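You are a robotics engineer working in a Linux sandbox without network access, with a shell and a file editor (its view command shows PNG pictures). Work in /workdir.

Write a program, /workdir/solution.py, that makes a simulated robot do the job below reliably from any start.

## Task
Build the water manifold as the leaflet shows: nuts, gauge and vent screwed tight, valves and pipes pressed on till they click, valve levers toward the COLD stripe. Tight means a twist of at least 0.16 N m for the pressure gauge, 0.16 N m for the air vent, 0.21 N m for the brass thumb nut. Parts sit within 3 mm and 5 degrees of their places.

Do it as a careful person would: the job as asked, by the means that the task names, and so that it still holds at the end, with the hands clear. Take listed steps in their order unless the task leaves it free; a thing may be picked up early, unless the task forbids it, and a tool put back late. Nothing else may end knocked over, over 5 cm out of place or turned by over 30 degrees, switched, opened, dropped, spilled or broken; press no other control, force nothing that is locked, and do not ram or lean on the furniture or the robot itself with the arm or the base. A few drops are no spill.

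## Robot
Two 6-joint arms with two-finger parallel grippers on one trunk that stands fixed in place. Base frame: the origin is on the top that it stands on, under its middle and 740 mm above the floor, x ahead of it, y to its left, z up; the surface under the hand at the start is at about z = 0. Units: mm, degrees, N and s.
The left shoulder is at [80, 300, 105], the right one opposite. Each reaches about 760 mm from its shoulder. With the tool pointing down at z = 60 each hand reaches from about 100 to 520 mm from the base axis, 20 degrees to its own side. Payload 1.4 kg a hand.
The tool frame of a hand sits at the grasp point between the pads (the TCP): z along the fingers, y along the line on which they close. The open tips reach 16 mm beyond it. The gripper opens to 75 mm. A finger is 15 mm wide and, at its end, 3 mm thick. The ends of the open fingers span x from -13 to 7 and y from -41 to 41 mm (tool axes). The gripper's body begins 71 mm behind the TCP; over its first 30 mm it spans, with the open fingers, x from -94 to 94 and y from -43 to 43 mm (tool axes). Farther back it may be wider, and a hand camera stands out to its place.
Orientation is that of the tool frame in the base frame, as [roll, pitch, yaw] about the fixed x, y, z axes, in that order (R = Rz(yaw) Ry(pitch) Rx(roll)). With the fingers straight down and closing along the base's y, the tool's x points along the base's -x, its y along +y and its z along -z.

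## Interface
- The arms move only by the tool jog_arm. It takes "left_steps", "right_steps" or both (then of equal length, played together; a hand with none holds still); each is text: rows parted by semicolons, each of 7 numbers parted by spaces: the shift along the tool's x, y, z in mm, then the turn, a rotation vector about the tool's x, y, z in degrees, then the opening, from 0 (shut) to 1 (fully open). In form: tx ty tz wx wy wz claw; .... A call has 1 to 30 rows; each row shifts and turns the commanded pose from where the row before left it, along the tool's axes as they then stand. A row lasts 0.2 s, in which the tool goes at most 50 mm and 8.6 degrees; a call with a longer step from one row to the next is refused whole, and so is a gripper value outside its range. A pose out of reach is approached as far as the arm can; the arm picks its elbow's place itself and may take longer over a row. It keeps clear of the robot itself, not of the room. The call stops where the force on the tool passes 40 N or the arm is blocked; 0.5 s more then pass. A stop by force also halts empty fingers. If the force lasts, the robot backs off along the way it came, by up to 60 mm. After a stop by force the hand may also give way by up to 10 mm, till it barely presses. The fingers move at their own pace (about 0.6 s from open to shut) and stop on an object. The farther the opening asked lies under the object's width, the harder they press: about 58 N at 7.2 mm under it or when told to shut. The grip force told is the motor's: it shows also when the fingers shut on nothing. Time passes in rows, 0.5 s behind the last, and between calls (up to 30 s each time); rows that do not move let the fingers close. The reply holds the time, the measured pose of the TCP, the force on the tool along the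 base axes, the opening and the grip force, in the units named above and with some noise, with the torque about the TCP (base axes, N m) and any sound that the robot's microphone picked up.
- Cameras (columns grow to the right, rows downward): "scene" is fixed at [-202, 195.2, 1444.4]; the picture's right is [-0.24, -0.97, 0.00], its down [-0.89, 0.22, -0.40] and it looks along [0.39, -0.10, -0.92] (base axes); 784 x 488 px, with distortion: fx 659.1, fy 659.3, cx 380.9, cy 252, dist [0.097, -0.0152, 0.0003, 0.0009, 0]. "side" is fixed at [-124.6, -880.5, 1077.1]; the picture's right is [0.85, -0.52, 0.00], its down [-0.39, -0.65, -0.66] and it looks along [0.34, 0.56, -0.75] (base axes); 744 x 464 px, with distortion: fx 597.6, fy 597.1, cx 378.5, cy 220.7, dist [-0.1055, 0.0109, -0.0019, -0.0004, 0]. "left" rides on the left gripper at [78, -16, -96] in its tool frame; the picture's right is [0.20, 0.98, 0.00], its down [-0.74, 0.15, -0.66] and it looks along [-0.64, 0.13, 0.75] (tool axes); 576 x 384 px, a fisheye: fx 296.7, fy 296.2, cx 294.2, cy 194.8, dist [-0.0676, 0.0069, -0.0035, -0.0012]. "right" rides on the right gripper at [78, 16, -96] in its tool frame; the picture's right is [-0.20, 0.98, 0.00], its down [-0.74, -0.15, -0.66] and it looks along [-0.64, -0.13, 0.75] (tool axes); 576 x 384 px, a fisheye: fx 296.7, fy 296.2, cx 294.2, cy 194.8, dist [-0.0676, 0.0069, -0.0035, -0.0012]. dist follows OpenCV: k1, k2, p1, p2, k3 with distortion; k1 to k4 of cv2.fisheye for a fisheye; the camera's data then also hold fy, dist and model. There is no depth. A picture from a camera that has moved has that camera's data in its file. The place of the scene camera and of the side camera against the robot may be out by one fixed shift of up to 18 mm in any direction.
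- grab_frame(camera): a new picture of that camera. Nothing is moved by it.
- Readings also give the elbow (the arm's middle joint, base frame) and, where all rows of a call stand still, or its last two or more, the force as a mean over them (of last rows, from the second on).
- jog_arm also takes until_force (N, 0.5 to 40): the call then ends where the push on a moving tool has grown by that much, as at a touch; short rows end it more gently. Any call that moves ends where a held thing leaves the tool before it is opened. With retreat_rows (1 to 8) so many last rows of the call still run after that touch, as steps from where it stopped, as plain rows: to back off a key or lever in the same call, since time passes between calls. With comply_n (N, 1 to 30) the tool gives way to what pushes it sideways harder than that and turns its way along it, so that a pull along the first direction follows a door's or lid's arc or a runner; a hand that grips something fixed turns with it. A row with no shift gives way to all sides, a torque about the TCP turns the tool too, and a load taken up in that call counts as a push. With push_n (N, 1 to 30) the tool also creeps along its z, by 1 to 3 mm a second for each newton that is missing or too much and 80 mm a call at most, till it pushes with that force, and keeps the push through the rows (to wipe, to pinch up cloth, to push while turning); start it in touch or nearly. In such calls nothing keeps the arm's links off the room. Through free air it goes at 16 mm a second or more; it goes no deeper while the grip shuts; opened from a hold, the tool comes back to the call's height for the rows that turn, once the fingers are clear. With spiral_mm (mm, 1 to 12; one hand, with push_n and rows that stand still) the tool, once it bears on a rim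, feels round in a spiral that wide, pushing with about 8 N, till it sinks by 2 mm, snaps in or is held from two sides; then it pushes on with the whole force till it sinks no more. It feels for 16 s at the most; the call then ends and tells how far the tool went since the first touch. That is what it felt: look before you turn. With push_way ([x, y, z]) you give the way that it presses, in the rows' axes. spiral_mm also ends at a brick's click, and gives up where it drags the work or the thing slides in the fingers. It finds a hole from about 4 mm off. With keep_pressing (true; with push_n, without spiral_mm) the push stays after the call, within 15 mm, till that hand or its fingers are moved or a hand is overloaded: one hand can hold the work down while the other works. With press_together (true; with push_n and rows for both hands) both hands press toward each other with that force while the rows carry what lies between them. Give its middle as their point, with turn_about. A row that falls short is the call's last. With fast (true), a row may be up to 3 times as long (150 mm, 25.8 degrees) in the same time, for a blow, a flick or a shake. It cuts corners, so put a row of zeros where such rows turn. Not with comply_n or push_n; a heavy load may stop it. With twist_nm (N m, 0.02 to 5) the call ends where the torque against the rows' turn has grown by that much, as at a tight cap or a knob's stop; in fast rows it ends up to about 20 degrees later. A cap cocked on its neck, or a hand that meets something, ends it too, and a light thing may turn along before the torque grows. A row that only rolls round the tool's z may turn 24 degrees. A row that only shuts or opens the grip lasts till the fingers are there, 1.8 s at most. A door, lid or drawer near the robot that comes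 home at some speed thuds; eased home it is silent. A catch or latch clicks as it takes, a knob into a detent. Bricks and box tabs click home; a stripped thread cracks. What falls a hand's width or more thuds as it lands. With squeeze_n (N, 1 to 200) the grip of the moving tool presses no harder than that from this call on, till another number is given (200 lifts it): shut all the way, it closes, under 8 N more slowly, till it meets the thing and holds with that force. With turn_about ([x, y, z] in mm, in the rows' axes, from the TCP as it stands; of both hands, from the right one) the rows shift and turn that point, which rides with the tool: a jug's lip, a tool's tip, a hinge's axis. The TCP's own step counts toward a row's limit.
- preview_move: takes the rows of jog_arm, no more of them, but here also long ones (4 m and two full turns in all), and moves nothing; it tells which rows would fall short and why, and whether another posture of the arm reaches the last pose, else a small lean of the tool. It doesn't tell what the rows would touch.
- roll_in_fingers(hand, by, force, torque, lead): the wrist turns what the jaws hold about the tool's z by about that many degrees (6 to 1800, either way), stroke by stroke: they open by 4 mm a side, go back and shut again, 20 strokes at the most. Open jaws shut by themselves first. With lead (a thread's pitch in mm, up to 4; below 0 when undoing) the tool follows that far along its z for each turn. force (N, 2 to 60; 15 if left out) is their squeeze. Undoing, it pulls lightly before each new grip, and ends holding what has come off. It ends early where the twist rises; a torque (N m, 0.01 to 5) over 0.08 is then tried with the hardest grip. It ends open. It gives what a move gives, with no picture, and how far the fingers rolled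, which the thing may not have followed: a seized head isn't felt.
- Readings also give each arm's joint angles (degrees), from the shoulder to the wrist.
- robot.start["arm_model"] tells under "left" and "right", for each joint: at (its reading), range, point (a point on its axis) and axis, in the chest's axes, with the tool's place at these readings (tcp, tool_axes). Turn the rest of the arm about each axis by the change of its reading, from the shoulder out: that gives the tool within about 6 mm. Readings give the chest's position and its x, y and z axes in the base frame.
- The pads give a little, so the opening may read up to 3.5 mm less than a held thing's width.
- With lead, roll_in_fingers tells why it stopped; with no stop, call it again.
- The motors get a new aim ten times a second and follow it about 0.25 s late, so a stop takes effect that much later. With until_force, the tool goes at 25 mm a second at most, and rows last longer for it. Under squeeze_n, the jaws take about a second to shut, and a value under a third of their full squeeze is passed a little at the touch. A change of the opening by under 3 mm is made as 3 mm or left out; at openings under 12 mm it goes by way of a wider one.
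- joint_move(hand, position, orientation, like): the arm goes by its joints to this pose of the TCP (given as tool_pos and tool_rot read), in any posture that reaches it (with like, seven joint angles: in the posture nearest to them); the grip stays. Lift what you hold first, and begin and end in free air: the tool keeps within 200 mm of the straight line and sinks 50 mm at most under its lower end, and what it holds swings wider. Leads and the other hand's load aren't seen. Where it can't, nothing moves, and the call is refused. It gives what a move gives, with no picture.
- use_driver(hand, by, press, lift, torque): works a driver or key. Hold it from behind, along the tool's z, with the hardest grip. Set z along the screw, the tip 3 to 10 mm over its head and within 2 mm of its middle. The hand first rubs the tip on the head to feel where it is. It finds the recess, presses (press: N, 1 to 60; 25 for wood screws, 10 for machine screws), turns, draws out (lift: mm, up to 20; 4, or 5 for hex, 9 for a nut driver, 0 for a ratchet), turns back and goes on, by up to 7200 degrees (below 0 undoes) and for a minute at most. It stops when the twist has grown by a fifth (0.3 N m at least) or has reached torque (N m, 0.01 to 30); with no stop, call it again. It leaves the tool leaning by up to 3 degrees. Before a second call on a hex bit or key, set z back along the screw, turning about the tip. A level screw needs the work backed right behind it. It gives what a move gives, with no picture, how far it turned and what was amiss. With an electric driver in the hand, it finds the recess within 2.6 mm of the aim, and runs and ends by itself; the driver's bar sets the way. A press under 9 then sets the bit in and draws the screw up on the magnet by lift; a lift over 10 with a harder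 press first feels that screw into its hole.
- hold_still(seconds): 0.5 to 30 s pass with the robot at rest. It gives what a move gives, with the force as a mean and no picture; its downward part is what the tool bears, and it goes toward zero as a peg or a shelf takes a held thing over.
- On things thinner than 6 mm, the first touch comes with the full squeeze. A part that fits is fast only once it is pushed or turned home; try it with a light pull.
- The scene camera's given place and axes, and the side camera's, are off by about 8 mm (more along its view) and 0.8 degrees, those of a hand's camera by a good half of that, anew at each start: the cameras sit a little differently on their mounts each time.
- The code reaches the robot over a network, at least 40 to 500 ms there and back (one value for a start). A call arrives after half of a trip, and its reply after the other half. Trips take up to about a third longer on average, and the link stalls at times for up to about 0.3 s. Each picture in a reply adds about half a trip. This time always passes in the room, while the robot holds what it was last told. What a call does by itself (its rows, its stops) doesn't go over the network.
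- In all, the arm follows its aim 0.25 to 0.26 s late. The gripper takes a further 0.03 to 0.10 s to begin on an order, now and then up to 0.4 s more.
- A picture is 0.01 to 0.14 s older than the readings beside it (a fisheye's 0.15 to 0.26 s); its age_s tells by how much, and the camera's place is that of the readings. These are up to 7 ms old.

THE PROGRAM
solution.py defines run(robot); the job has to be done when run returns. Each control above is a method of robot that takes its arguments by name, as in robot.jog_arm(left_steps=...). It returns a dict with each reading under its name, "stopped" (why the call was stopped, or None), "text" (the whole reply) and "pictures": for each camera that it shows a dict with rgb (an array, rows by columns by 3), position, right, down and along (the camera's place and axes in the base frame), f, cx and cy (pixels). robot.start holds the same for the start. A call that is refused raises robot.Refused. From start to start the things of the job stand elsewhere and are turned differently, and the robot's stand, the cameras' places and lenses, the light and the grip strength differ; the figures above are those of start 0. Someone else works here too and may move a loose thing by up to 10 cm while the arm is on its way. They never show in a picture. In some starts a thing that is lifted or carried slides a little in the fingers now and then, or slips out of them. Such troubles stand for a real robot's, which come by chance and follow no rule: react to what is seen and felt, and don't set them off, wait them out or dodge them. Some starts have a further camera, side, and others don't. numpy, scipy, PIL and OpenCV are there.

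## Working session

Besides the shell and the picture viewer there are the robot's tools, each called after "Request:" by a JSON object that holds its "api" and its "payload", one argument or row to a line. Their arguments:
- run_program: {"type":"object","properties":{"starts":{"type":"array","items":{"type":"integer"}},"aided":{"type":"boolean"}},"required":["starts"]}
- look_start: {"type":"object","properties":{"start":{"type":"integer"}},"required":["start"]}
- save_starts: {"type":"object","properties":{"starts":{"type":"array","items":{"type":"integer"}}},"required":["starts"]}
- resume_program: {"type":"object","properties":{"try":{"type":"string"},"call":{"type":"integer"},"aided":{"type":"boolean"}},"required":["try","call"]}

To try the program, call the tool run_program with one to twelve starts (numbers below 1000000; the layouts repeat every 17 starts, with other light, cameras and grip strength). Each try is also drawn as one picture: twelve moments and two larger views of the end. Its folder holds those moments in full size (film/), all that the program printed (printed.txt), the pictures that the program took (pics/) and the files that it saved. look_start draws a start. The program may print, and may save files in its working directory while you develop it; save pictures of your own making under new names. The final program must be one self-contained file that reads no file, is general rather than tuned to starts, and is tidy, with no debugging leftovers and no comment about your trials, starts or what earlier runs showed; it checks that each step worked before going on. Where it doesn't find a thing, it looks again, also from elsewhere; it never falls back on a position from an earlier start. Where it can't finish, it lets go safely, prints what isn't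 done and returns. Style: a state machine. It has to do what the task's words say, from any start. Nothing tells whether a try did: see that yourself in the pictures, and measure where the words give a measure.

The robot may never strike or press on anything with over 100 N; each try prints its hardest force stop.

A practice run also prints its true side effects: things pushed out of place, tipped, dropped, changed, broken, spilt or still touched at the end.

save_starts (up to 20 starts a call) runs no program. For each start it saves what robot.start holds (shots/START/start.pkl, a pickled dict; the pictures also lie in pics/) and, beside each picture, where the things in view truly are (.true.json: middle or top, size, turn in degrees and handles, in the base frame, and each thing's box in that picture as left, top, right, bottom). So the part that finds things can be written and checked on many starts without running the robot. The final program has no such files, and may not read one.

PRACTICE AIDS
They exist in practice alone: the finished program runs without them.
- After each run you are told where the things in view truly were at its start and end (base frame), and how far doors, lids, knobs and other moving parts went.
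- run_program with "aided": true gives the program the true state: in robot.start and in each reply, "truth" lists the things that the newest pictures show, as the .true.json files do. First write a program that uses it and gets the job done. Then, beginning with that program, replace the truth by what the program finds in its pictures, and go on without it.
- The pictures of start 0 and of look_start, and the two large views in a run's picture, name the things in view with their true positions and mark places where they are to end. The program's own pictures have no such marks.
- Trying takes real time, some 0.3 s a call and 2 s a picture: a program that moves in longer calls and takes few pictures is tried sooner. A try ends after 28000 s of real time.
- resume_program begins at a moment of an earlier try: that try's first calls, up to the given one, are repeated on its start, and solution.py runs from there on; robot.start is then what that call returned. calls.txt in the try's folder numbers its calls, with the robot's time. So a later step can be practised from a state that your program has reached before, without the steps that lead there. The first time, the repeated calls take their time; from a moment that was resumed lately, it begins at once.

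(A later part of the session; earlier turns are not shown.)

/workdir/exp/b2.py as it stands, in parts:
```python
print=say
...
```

```bash
cd /workdir && ls && wc -l solution.py src/* && cat exp/b2.py && python -c "import ast;ast.parse(open('solution.py').read());print('ok')"
```

```text
build.py
dev
exp
off
old
pics
runs
shots
solution.py
src
start0
tools
v
  3004 solution.py
   125 src/01_geometry.py
   125 src/02_arm.py
   344 src/03_vision.py
   240 src/04_parts.py
   179 src/05_terrain.py
   311 src/06_hand.py
   175 src/07_recognition.py
   331 src/08_bench.py
   209 src/09_planning.py
   220 src/10_skills.py
   236 src/11_joints.py
   348 src/12_machine.py
  5847 total

print=say
MOST_ROBOT_SECONDS=960.0
def run(robot):
    n=startno()%17; job=Job(robot); S_=job.bench.steps; A=n in (1,6,5,8,12)
    for k in ([4,*range(8,20)] if A else [2,3,4,5,6,7]): S_[k].done=True
    if not A:
        parts=job.bench.parts
        def hardest(kind):
            ps=parts(kind)
            if kind in VALVES.values() and sys._getframe(1).f_code.co_name=='choose' and ps:
                return [min(ps,key=lambda p:(p.failures>5,-abs(shoulder_range(p.centre)-370)*(p.quality>.4)))]
            return ps
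        job.bench.parts=hardest
    sweep=Hand.sweep; test=[]
    def probing(s,tools,push=0.0,**k):
        if test and 'twist_nm' in k:
            t=test[0]
            if len(test)>1: test.pop(0)
            k=dict(twist_nm=t) if t else {}
            r=sweep(s,tools,push,**k); return 'twist' if len(test)==1 else None
        return sweep(s,tools,push,**k)
    Hand.sweep=probing
    down=Fitter.screw_down
    def screw_down(s,step):
        down(s,step)
        if step.fast and (n,S_.index(step)) in ((1,6),(1,7),(6,6),(6,7),(8,7),(8,5),(12,6),(12,7)):
            say('   STRIP TEST'); test[:]=[.12,.3,.4,.55,0,0,0]; step.fast=False; t=step.turned; step.turned=360*(step.joint.turns+1.1)
            try: down(s,step)
            finally: test[:]=[]; step.fast=True; step.turned=t
    Fitter.screw_down=screw_down
    enter=Job.enter; once=[]
    def skewed(s):
        if s.step.kind in VALVES.values() and n in (4,10,16,7) and s.step not in once and len(once)<2:
            once.append(s.step); a=(7,-5)[len(once)-1]; say('   FORCED YAW',a); s.crew.hold.grasp=s.crew.hold.grasp
            true=s.step.seat; s.step.solids; sight=s.crew.sight_seat; s.crew.sight_seat=lambda v,st: sight(v,st)@turn('z',a)
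            try: return enter(s)
            finally: del s.crew.sight_seat
        return enter(s)
    Job.enter=skewed
    pick=Job.pick; flipped=[]
    def flipping(s):
        if n in (16,10) and s.step.kind is VALVES[BLUE] and not flipped:
            flipped.append(1); say('   FORCED FLIP'); s.part.turn_by(s.part.kind.over); s.part.handled=True
        return pick(s)
    Job.pick=flipping
    job.run()
import sys
ok
```

Request:
{"api": "run_program", "payload": {
  "starts": [69,74,73,76,80,70,82,71,75,72,78,84],
  "aided": true
}}

```text
start 69: the program ran to its end; ended at 1043 s after 395 calls; force stops 0; side effects: none; picture: runs/015_start69/film.png
truly, at the start (base frame, mm): manifold backplate middle [301.0, 95.0, 34.0], turned -89.0 degrees; red banded manifold bar middle [435.0, 344.0, 27.0], turned -1.0 degrees; blue banded manifold bar middle [462.0, 414.0, 27.0], turned 0.0 degrees; clamp bar middle [422.0, 560.0, 17.0], turned 136.0 degrees; clamp bar middle [481.0, 234.0, 6.0], turned 163.0 degrees; brass thumb nut middle [301.0, 599.0, 7.0], turned -146.0 degrees; brass thumb nut middle [653.0, 512.0, 7.0], turned 95.0 degrees; pressure gauge middle [191.0, -301.0, 18.0], turned 116.0 degrees; air vent middle [485.0, -205.0, 23.0], turned 152.0 degrees; red shutoff valve middle [205.0, -146.0, 11.0], turned -115.0 degrees; red shutoff valve middle [138.0, 111.0, 11.0], turned 69.0 degrees; red shutoff valve middle [578.0, -236.0, 11.0], turned -101.0 degrees; blue shutoff valve middle [471.0, 63.0, 11.0], turned -53.0 degrees; blue shutoff valve middle [478.0, -73.0, 11.0], turned -90.0 degrees; blue shutoff valve middle [504.0, -4.0, 11.0], turned 95.0 degrees; red pipe tail middle [439.0, -145.0, 48.0], turned -90.0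 degrees
truly, at the end (base frame, mm): manifold backplate middle [301.0, 95.0, 34.0], turned -89.0 degrees; red banded manifold bar middle [338.0, 86.0, 41.0], turned -89.0 degrees; blue banded manifold bar middle [264.0, 85.0, 41.0], turned -89.0 degrees; clamp bar middle [304.0, -33.0, 48.0], turned 91.0 degrees; clamp bar middle [299.0, 222.0, 48.0], turned -89.0 degrees; brass thumb nut middle [303.0, -33.0, 62.0], turned 179.0 degrees; brass thumb nut middle [653.0, 512.0, 7.0], turned 95.0 degrees; pressure gauge middle [191.0, -301.0, 18.0], turned 116.0 degrees; air vent middle [339.0, 11.0, 76.0], turned 14.0 degrees; red shutoff valve middle [205.0, -146.0, 11.0], turned -115.0 degrees; red shutoff valve middle [138.0, 111.0, 11.0], turned 69.0 degrees; red shutoff valve middle [578.0, -236.0, 11.0], turned -101.0 degrees; blue shutoff valve middle [471.0, 63.0, 11.0], turned -53.0 degrees; blue shutoff valve middle [478.0, -73.0, 11.0], turned -90.0 degrees; blue shutoff valve middle [504.0, -4.0, 11.0], turned 95.0 degrees; red pipe tail middle [439.0, -145.0, 48.0], turned -90.0 degrees

start 74: the program ran to its end; ended at 992 s after 381 calls; force stops 0; side effects: none; picture: runs/015_start74/film.png
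truly, at the start (base frame, mm): manifold backplate middle [325.0, 100.0, 34.0], turned -90.0 degrees; red banded manifold bar middle [448.0, 356.0, 27.0], turned 0.0 degrees; blue banded manifold bar middle [396.0, 412.0, 27.0], turned 1.0 degrees; clamp bar middle [464.0, 471.0, 6.0], turned 92.0 degrees; clamp bar middle [311.0, 577.0, 19.0], turned 175.0 degrees; brass thumb nut middle [626.0, 410.0, 7.0], turned 73.0 degrees; brass thumb nut middle [381.0, 610.0, 7.0], turned -17.0 degrees; pressure gauge middle [529.0, -200.0, 18.0], turned -145.0 degrees; air vent middle [478.0, -272.0, 23.0], turned -164.0 degrees; red shutoff valve middle [607.0, -270.0, 11.0], turned 157.0 degrees; red shutoff valve middle [283.0, -231.0, 11.0], turned -149.0 degrees; red shutoff valve middle [168.0, 128.0, 11.0], turned 70.0 degrees; blue shutoff valve middle [543.0, -277.0, 11.0], turned -12.0 degrees; blue shutoff valve middle [472.0, -76.0, 11.0], turned -82.0 degrees; blue shutoff valve middle [158.0, -118.0, 11.0], turned 86.0 degrees; red pipe tail middle [439.0, -145.0, 48.0], turned -90.0 degrees
truly, at the end (base frame, mm): manifold backplate middle [325.0, 100.0, 34.0], turned -90.0 degrees; red banded manifold bar middle [362.0, 90.0, 41.0], turned -90.0 degrees; blue banded manifold bar middle [287.0, 90.0, 41.0], turned -90.0 degrees; clamp bar middle [324.0, -28.0, 48.0], turned 89.0 degrees; clamp bar middle [326.0, 228.0, 48.0], turned 90.0 degrees; brass thumb nut middle [626.0, 410.0, 7.0], turned 73.0 degrees; brass thumb nut middle [324.0, -28.0, 61.0], turned 38.0 degrees; pressure gauge middle [287.0, 15.0, 70.0], turned -89.0 degrees; air vent middle [362.0, 15.0, 76.0], turned 160.0 degrees; red shutoff valve middle [607.0, -270.0, 11.0], turned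 157.0 degrees; red shutoff valve middle [283.0, -231.0, 11.0], turned -149.0 degrees; red shutoff valve middle [168.0, 128.0, 11.0], turned 70.0 degrees; blue shutoff valve middle [543.0, -277.0, 11.0], turned -12.0 degrees; blue shutoff valve middle [472.0, -76.0, 11.0], turned -82.0 degrees; blue shutoff valve middle [158.0, -118.0, 11.0], turned 86.0 degrees; red pipe tail middle [439.0, -145.0, 48.0], turned -90.0 degrees

start 73: the program ran to its end; ended at 977 s after 399 calls; force stops 0; side effects: none; picture: runs/015_start73/film.png
truly, at the start (base frame, mm): manifold backplate middle [380.0, 117.0, 34.0], turned -66.0 degrees; red banded manifold bar middle [357.0, 349.0, 27.0], turned -1.0 degrees; blue banded manifold bar middle [399.0, 405.0, 27.0], turned 0.0 degrees; clamp bar middle [547.0, 468.0, 6.0], turned -65.0 degrees; clamp bar middle [102.0, 528.0, 6.0], turned -178.0 degrees; brass thumb nut middle [393.0, 588.0, 7.0], turned 146.0 degrees; brass thumb nut middle [209.0, 298.0, 7.0], turned -93.0 degrees; pressure gauge middle [552.0, -159.0, 18.0], turned -39.0 degrees; air vent middle [513.0, -289.0, 15.0], turned 38.0 degrees; red shutoff valve middle [629.0, -230.0, 11.0], turned -20.0 degrees; red shutoff valve middle [396.0, -402.0, 11.0], turned 81.0 degrees; red shutoff valve middle [312.0, -396.0, 11.0], turned 36.0 degrees; blue shutoff valve middle [319.0, -116.0, 11.0], turned -122.0 degrees; blue shutoff valve middle [285.0, -294.0, 11.0], turned -120.0 degrees; blue shutoff valve middle [282.0, -195.0, 11.0], turned 136.0 degrees; red pipe tail middle [439.0, -145.0, 48.0], turned -90.0 degrees
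truly, at the end (base frame, mm): manifold backplate middle [381.0, 116.0, 34.0], turned -66.0 degrees; red banded manifold bar middle [419.0, 124.0, 41.0], turned -66.0 degrees; blue banded manifold bar middle [350.0, 94.0, 41.0], turned -66.0 degrees; clamp bar middle [330.0, 234.0, 48.0], turned -66.0 degrees; clamp bar middle [432.0, 0.0, 48.0], turned -66.0 degrees; brass thumb nut middle [393.0, 588.0, 7.0], turned 146.0 degrees; brass thumb nut middle [433.0, -1.0, 61.0], turned 8.0 degrees; pressure gauge middle [381.0, 25.0, 66.0], turned -164.0 degrees; air vent middle [449.0, 56.0, 76.0], turned 106.0 degrees; red shutoff valve middle [629.0, -230.0, 11.0], turned -20.0 degrees; red shutoff valve middle [396.0, -402.0, 11.0], turned 81.0 degrees; red shutoff valve middle [312.0, -396.0, 11.0], turned 36.0 degrees; blue shutoff valve middle [319.0, -116.0, 11.0], turned -122.0 degrees; blue shutoff valve middle [285.0, -294.0, 11.0], turned -120.0 degrees; blue shutoff valve middle [282.0, -195.0, 11.0], turned 136.0 degrees; red pipe tail middle [439.0, -143.0, 48.0], turned -90.0 degrees

start 76: the program ran to its end; ended at 966 s after 508 calls; force stops 0; side effects: mf vent on the floor; picture: runs/015_start76/film.png
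truly, at the start (base frame, mm): manifold backplate middle [165.0, 30.0, 34.0], turned 92.0 degrees; red banded manifold bar middle [293.0, 245.0, 27.0], turned 175.0 degrees; blue banded manifold bar middle [399.0, 305.0, 27.0], turned 0.0 degrees; clamp bar middle [397.0, 497.0, 6.0], turned -92.0 degrees; clamp bar middle [451.0, 410.0, 11.0], turned 176.0 degrees; brass thumb nut middle [119.0, 397.0, 7.0], turned 58.0 degrees; brass thumb nut middle [481.0, 404.0, 7.0], turned -69.0 degrees; pressure gauge middle [544.0, -365.0, 18.0], turned 145.0 degrees; air vent middle [335.0, -427.0, 15.0], turned -39.0 degrees; red shutoff valve middle [295.0, -227.0, 11.0], turned 33.0 degrees; red shutoff valve middle [230.0, -424.0, 11.0], turned -119.0 degrees; red shutoff valve middle [207.0, -333.0, 11.0], turned 127.0 degrees; blue shutoff valve middle [584.0, -244.0, 11.0], turned 117.0 degrees; blue shutoff valve middle [393.0, -124.0, 11.0], turned 69.0 degrees; blue shutoff valve middle [632.0, -347.0, 11.0], turned 14.0 degrees; red pipe tail middle [439.0, -245.0, 48.0], turned -90.0 degrees
truly, at the end (base frame, mm): manifold backplate middle [165.0, 30.0, 34.0], turned 92.0 degrees; red banded manifold bar middle [127.0, 37.0, 41.0], turned 92.0 degrees; blue banded manifold bar middle [202.0, 39.0, 41.0], turned 92.0 degrees; clamp bar middle [162.0, 157.0, 48.0], turned -89.0 degrees; clamp bar middle [170.0, -99.0, 48.0], turned 92.0 degrees; brass thumb nut middle [119.0, 397.0, 7.0], turned 58.0 degrees; brass thumb nut middle [161.0, 158.0, 61.0], turned 45.0 degrees; pressure gauge middle [544.0, -365.0, 18.0], turned 145.0 degrees; air vent middle [42.0, -680.0, -725.0], turned 42.0 degrees; red shutoff valve middle [295.0, -227.0, 11.0], turned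 33.0 degrees; red shutoff valve middle [230.0, -424.0, 11.0], turned -119.0 degrees; red shutoff valve middle [207.0, -333.0, 11.0], turned 127.0 degrees; blue shutoff valve middle [584.0, -244.0, 11.0], turned 117.0 degrees; blue shutoff valve middle [393.0, -124.0, 11.0], turned 69.0 degrees; blue shutoff valve middle [632.0, -347.0, 11.0], turned 14.0 degrees; red pipe tail middle [439.0, -245.0, 48.0], turned -90.0 degrees

start 80: the program ran to its end; ended at 1041 s after 435 calls; force stops 0; side effects: none; picture: runs/015_start80/film.png
truly, at the start (base frame, mm): manifold backplate middle [327.0, 31.0, 34.0], turned -88.0 degrees; red banded manifold bar middle [381.0, 252.0, 27.0], turned 1.0 degrees; blue banded manifold bar middle [395.0, 307.0, 27.0], turned -2.0 degrees; clamp bar middle [212.0, 417.0, 6.0], turned 22.0 degrees; clamp bar middle [531.0, 446.0, 20.0], turned 105.0 degrees; brass thumb nut middle [430.0, 404.0, 7.0], turned -91.0 degrees; brass thumb nut middle [538.0, 452.0, 7.0], turned -101.0 degrees; pressure gauge middle [491.0, -90.0, 18.0], turned -105.0 degrees; air vent middle [520.0, -199.0, 15.0], turned 68.0 degrees; red shutoff valve middle [178.0, -11.0, 11.0], turned 59.0 degrees; red shutoff valve middle [320.0, -335.0, 11.0], turned -65.0 degrees; red shutoff valve middle [605.0, -278.0, 11.0], turned 47.0 degrees; blue shutoff valve middle [449.0, -556.0, 11.0], turned 73.0 degrees; blue shutoff valve middle [203.0, -387.0, 11.0], turned 176.0 degrees; blue shutoff valve middle [157.0, -315.0, 11.0], turned 57.0 degrees; red pipe tail middle [439.0, -245.0, 48.0], turned -90.0 degrees
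truly, at the end (base frame, mm): manifold backplate middle [326.0, 31.0, 34.0], turned -88.0 degrees; red banded manifold bar middle [364.0, 23.0, 41.0], turned -88.0 degrees; blue banded manifold bar middle [290.0, 19.0, 41.0], turned -88.0 degrees; clamp bar middle [322.0, 158.0, 48.0], turned -88.0 degrees; clamp bar middle [332.0, -97.0, 48.0], turned 92.0 degrees; brass thumb nut middle [332.0, -97.0, 62.0], turned -179.0 degrees; brass thumb nut middle [538.0, 452.0, 7.0], turned -101.0 degrees; pressure gauge middle [293.0, -56.0, 66.0], turned -72.0 degrees; air vent middle [367.0, -52.0, 76.0], turned 158.0 degrees; red shutoff valve middle [178.0, -11.0, 11.0], turned 59.0 degrees; red shutoff valve middle [320.0, -335.0, 11.0], turned -65.0 degrees; red shutoff valve middle [605.0, -278.0, 11.0], turned 47.0 degrees; blue shutoff valve middle [449.0, -556.0, 11.0], turned 73.0 degrees; blue shutoff valve middle [203.0, -387.0, 11.0], turned 176.0 degrees; blue shutoff valve middle [157.0, -315.0, 11.0], turned 57.0 degrees; red pipe tail middle [439.0, -245.0, 48.0], turned -90.0 degrees

start 70: the program ran to its end; ended at 537 s after 277 calls; force stops 0; side effects: none; picture: runs/015_start70/film.png
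truly, at the start (base frame, mm): manifold backplate middle [325.0, 50.0, 34.0], turned -90.0 degrees; red banded manifold bar middle [423.0, 296.0, 27.0], turned 0.0 degrees; blue banded manifold bar middle [445.0, 362.0, 27.0], turned -3.0 degrees; clamp bar middle [289.0, 609.0, 18.0], turned 88.0 degrees; clamp bar middle [173.0, 212.0, 6.0], turned -37.0 degrees; brass thumb nut middle [265.0, 616.0, 7.0], turned -153.0 degrees; brass thumb nut middle [466.0, 453.0, 7.0], turned -94.0 degrees; pressure gauge middle [260.0, -171.0, 18.0], turned -128.0 degrees; air vent middle [511.0, -207.0, 17.0], turned -11.0 degrees; red shutoff valve middle [131.0, 41.0, 11.0], turned -1.0 degrees; red shutoff valve middle [453.0, 73.0, 11.0], turned -141.0 degrees; red shutoff valve middle [306.0, -302.0, 11.0], turned 119.0 degrees; blue shutoff valve middle [505.0, -90.0, 11.0], turned -131.0 degrees; blue shutoff valve middle [331.0, -448.0, 11.0], turned 23.0 degrees; blue shutoff valve middle [152.0, -291.0, 11.0], turned 126.0 degrees; red pipe tail middle [439.0, -195.0, 48.0], turned -90.0 degrees
truly, at the end (base frame, mm): manifold backplate middle [325.0, 50.0, 34.0], turned -90.0 degrees; red banded manifold bar middle [363.0, 41.0, 41.0], turned -90.0 degrees; blue banded manifold bar middle [287.0, 40.0, 41.0], turned -90.0 degrees; clamp bar middle [289.0, 609.0, 18.0], turned 88.0 degrees; clamp bar middle [173.0, 212.0, 6.0], turned -37.0 degrees; brass thumb nut middle [265.0, 616.0, 7.0], turned -153.0 degrees; brass thumb nut middle [466.0, 453.0, 7.0], turned -94.0 degrees; pressure gauge middle [260.0, -171.0, 18.0], turned -128.0 degrees; air vent middle [511.0, -207.0, 17.0], turned -11.0 degrees; red shutoff valve middle [357.0, 79.0, 76.0],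 turned -90.0 degrees; red shutoff valve middle [450.0, 70.0, 11.0], turned -141.0 degrees; red shutoff valve middle [357.0, 134.0, 76.0], turned -89.0 degrees; blue shutoff valve middle [505.0, -90.0, 11.0], turned -131.0 degrees; blue shutoff valve middle [331.0, -448.0, 11.0], turned 23.0 degrees; blue shutoff valve middle [152.0, -291.0, 11.0], turned 126.0 degrees; red pipe tail middle [439.0, -195.0, 48.0], turned -90.0 degrees

start 82: the program ran to its end; ended at 970 s after 529 calls; force stops 0; side effects: none; picture: runs/015_start82/film.png
truly, at the start (base frame, mm): manifold backplate middle [298.0, -16.0, 34.0], turned 2.0 degrees; red banded manifold bar middle [327.0, 134.0, 27.0], turned 172.0 degrees; blue banded manifold bar middle [385.0, 212.0, 27.0], turned 0.0 degrees; clamp bar middle [272.0, 404.0, 6.0], turned 48.0 degrees; clamp bar middle [478.0, 384.0, 18.0], turned 109.0 degrees; brass thumb nut middle [678.0, 146.0, 7.0], turned 107.0 degrees; brass thumb nut middle [453.0, 377.0, 7.0], turned -4.0 degrees; pressure gauge middle [510.0, -458.0, 18.0], turned 108.0 degrees; air vent middle [470.0, -600.0, 15.0], turned -118.0 degrees; red shutoff valve middle [210.0, -314.0, 11.0], turned 25.0 degrees; red shutoff valve middle [229.0, -625.0, 11.0], turned -155.0 degrees; red shutoff valve middle [626.0, -496.0, 11.0], turned -150.0 degrees; blue shutoff valve middle [74.0, -486.0, 11.0], turned 99.0 degrees; blue shutoff valve middle [200.0, -203.0, 11.0], turned -37.0 degrees; blue shutoff valve middle [135.0, -361.0, 11.0], turned 175.0 degrees; red pipe tail middle [373.0, -242.0, 48.0], turned -81.0 degrees
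truly, at the end (base frame, mm): manifold backplate middle [298.0, -16.0, 34.0], turned 2.0 degrees; red banded manifold bar middle [305.0, 23.0, 41.0], turned 2.0 degrees; blue banded manifold bar middle [308.0, -53.0, 41.0], turned 2.0 degrees; clamp bar middle [272.0, 404.0, 6.0], turned 48.0 degrees; clamp bar middle [478.0, 384.0, 18.0], turned 109.0 degrees; brass thumb nut middle [678.0, 146.0, 7.0], turned 107.0 degrees; brass thumb nut middle [453.0, 377.0, 7.0], turned -4.0 degrees; pressure gauge middle [510.0, -458.0, 18.0], turned 108.0 degrees; air vent middle [470.0, -600.0, 15.0], turned -118.0 degrees; red shutoff valve middle [268.0, 15.0, 76.0], turned 3.0 degrees; red shutoff valve middle [212.0, 13.0, 76.0], turned 2.0 degrees; red shutoff valve middle [324.0, 17.0, 76.0], turned 3.0 degrees; blue shutoff valve middle [216.0, -63.0, 76.0], turned 4.0 degrees; blue shutoff valve middle [271.0, -61.0, 76.0], turned 3.0 degrees; blue shutoff valve middle [327.0, -59.0, 76.0], turned 3.0 degrees; red pipe tail middle [373.0, -242.0, 48.0], turned -81.0 degrees

start 71: the program ran to its end; ended at 603 s after 260 calls; force stops 0; side effects: none; picture: runs/015_start71/film.png
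truly, at the start (base frame, mm): manifold backplate middle [320.0, -328.0, 34.0], turned 179.0 degrees; red banded manifold bar middle [196.0, -129.0, 27.0], turned 167.0 degrees; blue banded manifold bar middle [311.0, -22.0, 27.0], turned 6.0 degrees; clamp bar middle [402.0, 208.0, 16.0], turned -102.0 degrees; clamp bar middle [519.0, 133.0, 6.0], turned 157.0 degrees; brass thumb nut middle [218.0, 91.0, 7.0], turned -115.0 degrees; brass thumb nut middle [367.0, 225.0, 7.0], turned 18.0 degrees; pressure gauge middle [462.0, -632.0, 26.0], turned -174.0 degrees; air vent middle [371.0, -466.0, 15.0], turned -74.0 degrees; red shutoff valve middle [415.0, -813.0, 11.0], turned 123.0 degrees; red shutoff valve middle [215.0, -478.0, 11.0], turned -24.0 degrees; red shutoff valve middle [560.0, -777.0, 11.0], turned -41.0 degrees; blue shutoff valve middle [188.0, -772.0, 11.0], turned -172.0 degrees; blue shutoff valve middle [173.0, -648.0, 11.0], turned -114.0 degrees; blue shutoff valve middle [601.0, -537.0, 11.0], turned 84.0 degrees; red pipe tail middle [418.0, -543.0, 48.0], turned -91.0 degrees
truly, at the end (base frame, mm): manifold backplate middle [320.0, -328.0, 34.0], turned 179.0 degrees; red banded manifold bar middle [311.0, -366.0, 41.0], turned 179.0 degrees; blue banded manifold bar middle [311.0, -290.0, 41.0], turned 179.0 degrees; clamp bar middle [402.0, 208.0, 16.0], turned -102.0 degrees; clamp bar middle [519.0, 133.0, 6.0], turned 157.0 degrees; brass thumb nut middle [218.0, 91.0, 7.0], turned -115.0 degrees; brass thumb nut middle [367.0, 225.0, 7.0], turned 18.0 degrees; pressure gauge middle [434.0, -660.0, 26.0], turned -175.0 degrees; air vent middle [371.0, -466.0, 15.0], turned -74.0 degrees; red shutoff valve middle [127.0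, -572.0, 28.0], turned 151.0 degrees; red shutoff valve middle [215.0, -478.0, 11.0], turned -24.0 degrees; red shutoff valve middle [556.0, -785.0, 11.0], turned -81.0 degrees; blue shutoff valve middle [188.0, -772.0, 11.0], turned -172.0 degrees; blue shutoff valve middle [173.0, -648.0, 11.0], turned -114.0 degrees; blue shutoff valve middle [601.0, -537.0, 11.0], turned 84.0 degrees; red pipe tail middle [391.0, -571.0, 48.0], turned -92.0 degrees

start 75: the program ran to its end; ended at 354 s after 143 calls; force stops 0; side effects: none; picture: runs/015_start75/film.png
truly, at the start (base frame, mm): manifold backplate middle [335.0, -190.0, 34.0], turned -177.0 degrees; red banded manifold bar middle [261.0, 136.0, 27.0], turned 176.0 degrees; blue banded manifold bar middle [358.0, 209.0, 27.0], turned 1.0 degrees; clamp bar middle [399.0, 390.0, 6.0], turned 89.0 degrees; clamp bar middle [214.0, 274.0, 15.0], turned 67.0 degrees; brass thumb nut middle [429.0, 310.0, 7.0], turned 66.0 degrees; brass thumb nut middle [227.0, 50.0, 7.0], turned 173.0 degrees; pressure gauge middle [532.0, -364.0, 18.0], turned 24.0 degrees; air vent middle [473.0, -629.0, 15.0], turned -41.0 degrees; red shutoff valve middle [396.0, -676.0, 11.0], turned -172.0 degrees; red shutoff valve middle [656.0, -555.0, 11.0], turned 127.0 degrees; red shutoff valve middle [281.0, -579.0, 11.0], turned -176.0 degrees; blue shutoff valve middle [203.0, -34.0, 11.0], turned -142.0 degrees; blue shutoff valve middle [206.0, -432.0, 11.0], turned -19.0 degrees; blue shutoff valve middle [609.0, -365.0, 11.0], turned 48.0 degrees; red pipe tail middle [419.0, -355.0, 48.0], turned -87.0 degrees
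truly, at the end (base frame, mm): manifold backplate middle [335.0, -190.0, 34.0], turned -177.0 degrees; red banded manifold bar middle [327.0, -228.0, 41.0], turned -177.0 degrees; blue banded manifold bar middle [324.0, -153.0, 41.0], turned -177.0 degrees; clamp bar middle [399.0, 390.0, 6.0], turned 89.0 degrees; clamp bar middle [214.0, 274.0, 15.0], turned 67.0 degrees; brass thumb nut middle [429.0, 310.0, 7.0], turned 66.0 degrees; brass thumb nut middle [227.0, 50.0, 7.0], turned 173.0 degrees; pressure gauge middle [532.0, -364.0, 18.0], turned 24.0 degrees; air vent middle [473.0, -629.0, 15.0], turned -41.0 degrees; red shutoff valve middle [396.0, -676.0, 11.0], turned -172.0 degrees; red shutoff valve middle [658.0, -553.0, 11.0], turned 127.0 degrees; red shutoff valve middle [281.0, -579.0, 11.0], turned -176.0 degrees; blue shutoff valve middle [203.0, -34.0, 11.0], turned -142.0 degrees; blue shutoff valve middle [206.0, -432.0, 11.0], turned -19.0 degrees; blue shutoff valve middle [609.0, -365.0, 11.0], turned 48.0 degrees; red pipe tail middle [419.0, -355.0, 48.0], turned -87.0 degrees

start 72: the program ran to its end; ended at 974 s after 543 calls; force stops 0; side effects: none; picture: runs/015_start72/film.png
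truly, at the start (base frame, mm): manifold backplate middle [330.0, 104.0, 34.0], turned -89.0 degrees; red banded manifold bar middle [338.0, 350.0, 27.0], turned -9.0 degrees; blue banded manifold bar middle [580.0, 478.0, 27.0], turned 20.0 degrees; clamp bar middle [159.0, 475.0, 6.0], turned -155.0 degrees; clamp bar middle [293.0, 613.0, 6.0], turned -70.0 degrees; brass thumb nut middle [526.0, 241.0, 7.0], turned 172.0 degrees; brass thumb nut middle [470.0, 249.0, 7.0], turned -98.0 degrees; pressure gauge middle [164.0, -387.0, 18.0], turned -160.0 degrees; air vent middle [393.0, -399.0, 15.0], turned 96.0 degrees; red shutoff valve middle [518.0, 149.0, 11.0], turned -33.0 degrees; red shutoff valve middle [104.0, 37.0, 11.0], turned 101.0 degrees; red shutoff valve middle [512.0, 48.0, 11.0], turned 33.0 degrees; blue shutoff valve middle [225.0, -147.0, 11.0], turned 99.0 degrees; blue shutoff valve middle [143.0, -199.0, 11.0], turned 117.0 degrees; blue shutoff valve middle [170.0, -275.0, 11.0], turned 62.0 degrees; red pipe tail middle [439.0, -145.0, 48.0], turned -90.0 degrees
truly, at the end (base frame, mm): manifold backplate middle [330.0, 104.0, 34.0], turned -89.0 degrees; red banded manifold bar middle [368.0, 96.0, 41.0], turned -89.0 degrees; blue banded manifold bar middle [293.0, 94.0, 41.0], turned -89.0 degrees; clamp bar middle [159.0, 475.0, 6.0], turned -155.0 degrees; clamp bar middle [293.0, 613.0, 6.0], turned -70.0 degrees; brass thumb nut middle [526.0, 241.0, 7.0], turned 172.0 degrees; brass thumb nut middle [470.0, 249.0, 7.0], turned -98.0 degrees; pressure gauge middle [164.0, -387.0, 18.0], turned -160.0 degrees; air vent middle [393.0, -399.0, 15.0], turned 96.0 degrees; red shutoff valve middle [361.0, 133.0, 76.0],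 turned -91.0 degrees; red shutoff valve middle [362.0, 77.0, 76.0], turned -89.0 degrees; red shutoff valve middle [360.0, 189.0, 76.0], turned -88.0 degrees; blue shutoff valve middle [287.0, 74.0, 76.0], turned -87.0 degrees; blue shutoff valve middle [286.0, 130.0, 76.0], turned -89.0 degrees; blue shutoff valve middle [285.0, 186.0, 76.0], turned -88.0 degrees; red pipe tail middle [368.0, 77.0, 123.0], turned -57.0 degrees

start 78: the program ran to its end; ended at 971 s after 569 calls; force stops 0; side effects: none; picture: runs/015_start78/film.png
truly, at the start (base frame, mm): manifold backplate middle [278.0, 193.0, 34.0], turned 111.0 degrees; red banded manifold bar middle [463.0, 449.0, 27.0], turned 0.0 degrees; blue banded manifold bar middle [348.0, 515.0, 27.0], turned -3.0 degrees; clamp bar middle [500.0, 625.0, 6.0], turned 91.0 degrees; clamp bar middle [208.0, 704.0, 15.0], turned -103.0 degrees; brass thumb nut middle [236.0, 730.0, 7.0], turned 124.0 degrees; brass thumb nut middle [476.0, 365.0, 7.0], turned -15.0 degrees; pressure gauge middle [561.0, -106.0, 18.0], turned 44.0 degrees; air vent middle [472.0, 62.0, 15.0], turned -63.0 degrees; red shutoff valve middle [481.0, 195.0, 11.0], turned 5.0 degrees; red shutoff valve middle [296.0, -83.0, 11.0], turned -146.0 degrees; red shutoff valve middle [536.0, -180.0, 11.0], turned 161.0 degrees; blue shutoff valve middle [301.0, -313.0, 11.0], turned 101.0 degrees; blue shutoff valve middle [55.0, -144.0, 11.0], turned -49.0 degrees; blue shutoff valve middle [217.0, -254.0, 11.0], turned -7.0 degrees; red pipe tail middle [439.0, -45.0, 48.0], turned -90.0 degrees
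truly, at the end (base frame, mm): manifold backplate middle [278.0, 193.0, 34.0], turned 111.0 degrees; red banded manifold bar middle [240.0, 188.0, 41.0], turned 111.0 degrees; blue banded manifold bar middle [310.0, 214.0, 41.0], turned 111.0 degrees; clamp bar middle [500.0, 625.0, 6.0], turned 91.0 degrees; clamp bar middle [208.0, 704.0, 15.0], turned -104.0 degrees; brass thumb nut middle [236.0, 730.0, 7.0], turned 124.0 degrees; brass thumb nut middle [476.0, 365.0, 7.0], turned -15.0 degrees; pressure gauge middle [561.0, -106.0, 18.0], turned 44.0 degrees; air vent middle [472.0, 62.0, 15.0], turned -63.0 degrees; red shutoff valve middle [259.0, 155.0, 76.0], turned 108.0 degrees; red shutoff valve middle [278.0, 103.0, 76.0], turned 111.0 degrees; red shutoff valve middle [239.0, 208.0, 76.0], turned 114.0 degrees; blue shutoff valve middle [329.0, 182.0, 76.0], turned 112.0 degrees; blue shutoff valve middle [145.0, 153.0, 28.0], turned -60.0 degrees; blue shutoff valve middle [309.0, 234.0, 76.0], turned 111.0 degrees; red pipe tail middle [439.0, -45.0, 48.0], turned -90.0 degrees

start 84: the program ran to its end; ended at 980 s after 487 calls; force stops 0; side effects: none; picture: runs/015_start84/film.png
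truly, at the start (base frame, mm): manifold backplate middle [298.0, 33.0, 34.0], turned -92.0 degrees; red banded manifold bar middle [399.0, 235.0, 27.0], turned 0.0 degrees; blue banded manifold bar middle [303.0, 313.0, 27.0], turned -178.0 degrees; clamp bar middle [466.0, 470.0, 6.0], turned 18.0 degrees; clamp bar middle [308.0, 508.0, 6.0], turned -132.0 degrees; brass thumb nut middle [581.0, 419.0, 7.0], turned 15.0 degrees; brass thumb nut middle [318.0, 558.0, 7.0], turned -62.0 degrees; pressure gauge middle [564.0, -458.0, 26.0], turned -91.0 degrees; air vent middle [388.0, -228.0, 15.0], turned -46.0 degrees; red shutoff valve middle [267.0, -410.0, 11.0], turned -178.0 degrees; red shutoff valve middle [448.0, -31.0, 11.0], turned -162.0 degrees; red shutoff valve middle [167.0, -400.0, 11.0], turned 73.0 degrees; blue shutoff valve middle [305.0, -252.0, 11.0], turned -165.0 degrees; blue shutoff valve middle [504.0, -166.0, 11.0], turned 65.0 degrees; blue shutoff valve middle [119.0, 13.0, 11.0], turned 144.0 degrees; red pipe tail middle [481.0, -269.0, 48.0], turned -76.0 degrees
truly, at the end (base frame, mm): manifold backplate middle [298.0, 33.0, 34.0], turned -92.0 degrees; red banded manifold bar middle [335.0, 22.0, 41.0], turned -92.0 degrees; blue banded manifold bar middle [260.0, 24.0, 41.0], turned -92.0 degrees; clamp bar middle [466.0, 470.0, 6.0], turned 18.0 degrees; clamp bar middle [308.0, 508.0, 6.0], turned -132.0 degrees; brass thumb nut middle [581.0, 419.0, 7.0], turned 15.0 degrees; brass thumb nut middle [318.0, 558.0, 7.0], turned -62.0 degrees; pressure gauge middle [564.0, -458.0, 26.0], turned -91.0 degrees; air vent middle [388.0, -228.0, 15.0], turned -46.0 degrees; red shutoff valve middle [330.0, 59.0, 76.0],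 turned -94.0 degrees; red shutoff valve middle [328.0, 3.0, 76.0], turned -93.0 degrees; red shutoff valve middle [332.0, 115.0, 76.0], turned -89.0 degrees; blue shutoff valve middle [101.0, 565.0, 11.0], turned -122.0 degrees; blue shutoff valve middle [255.0, 62.0, 76.0], turned -93.0 degrees; blue shutoff valve middle [119.0, 13.0, 11.0], turned 144.0 degrees; red pipe tail middle [481.0, -269.0, 48.0], turned -76.0 degrees
```

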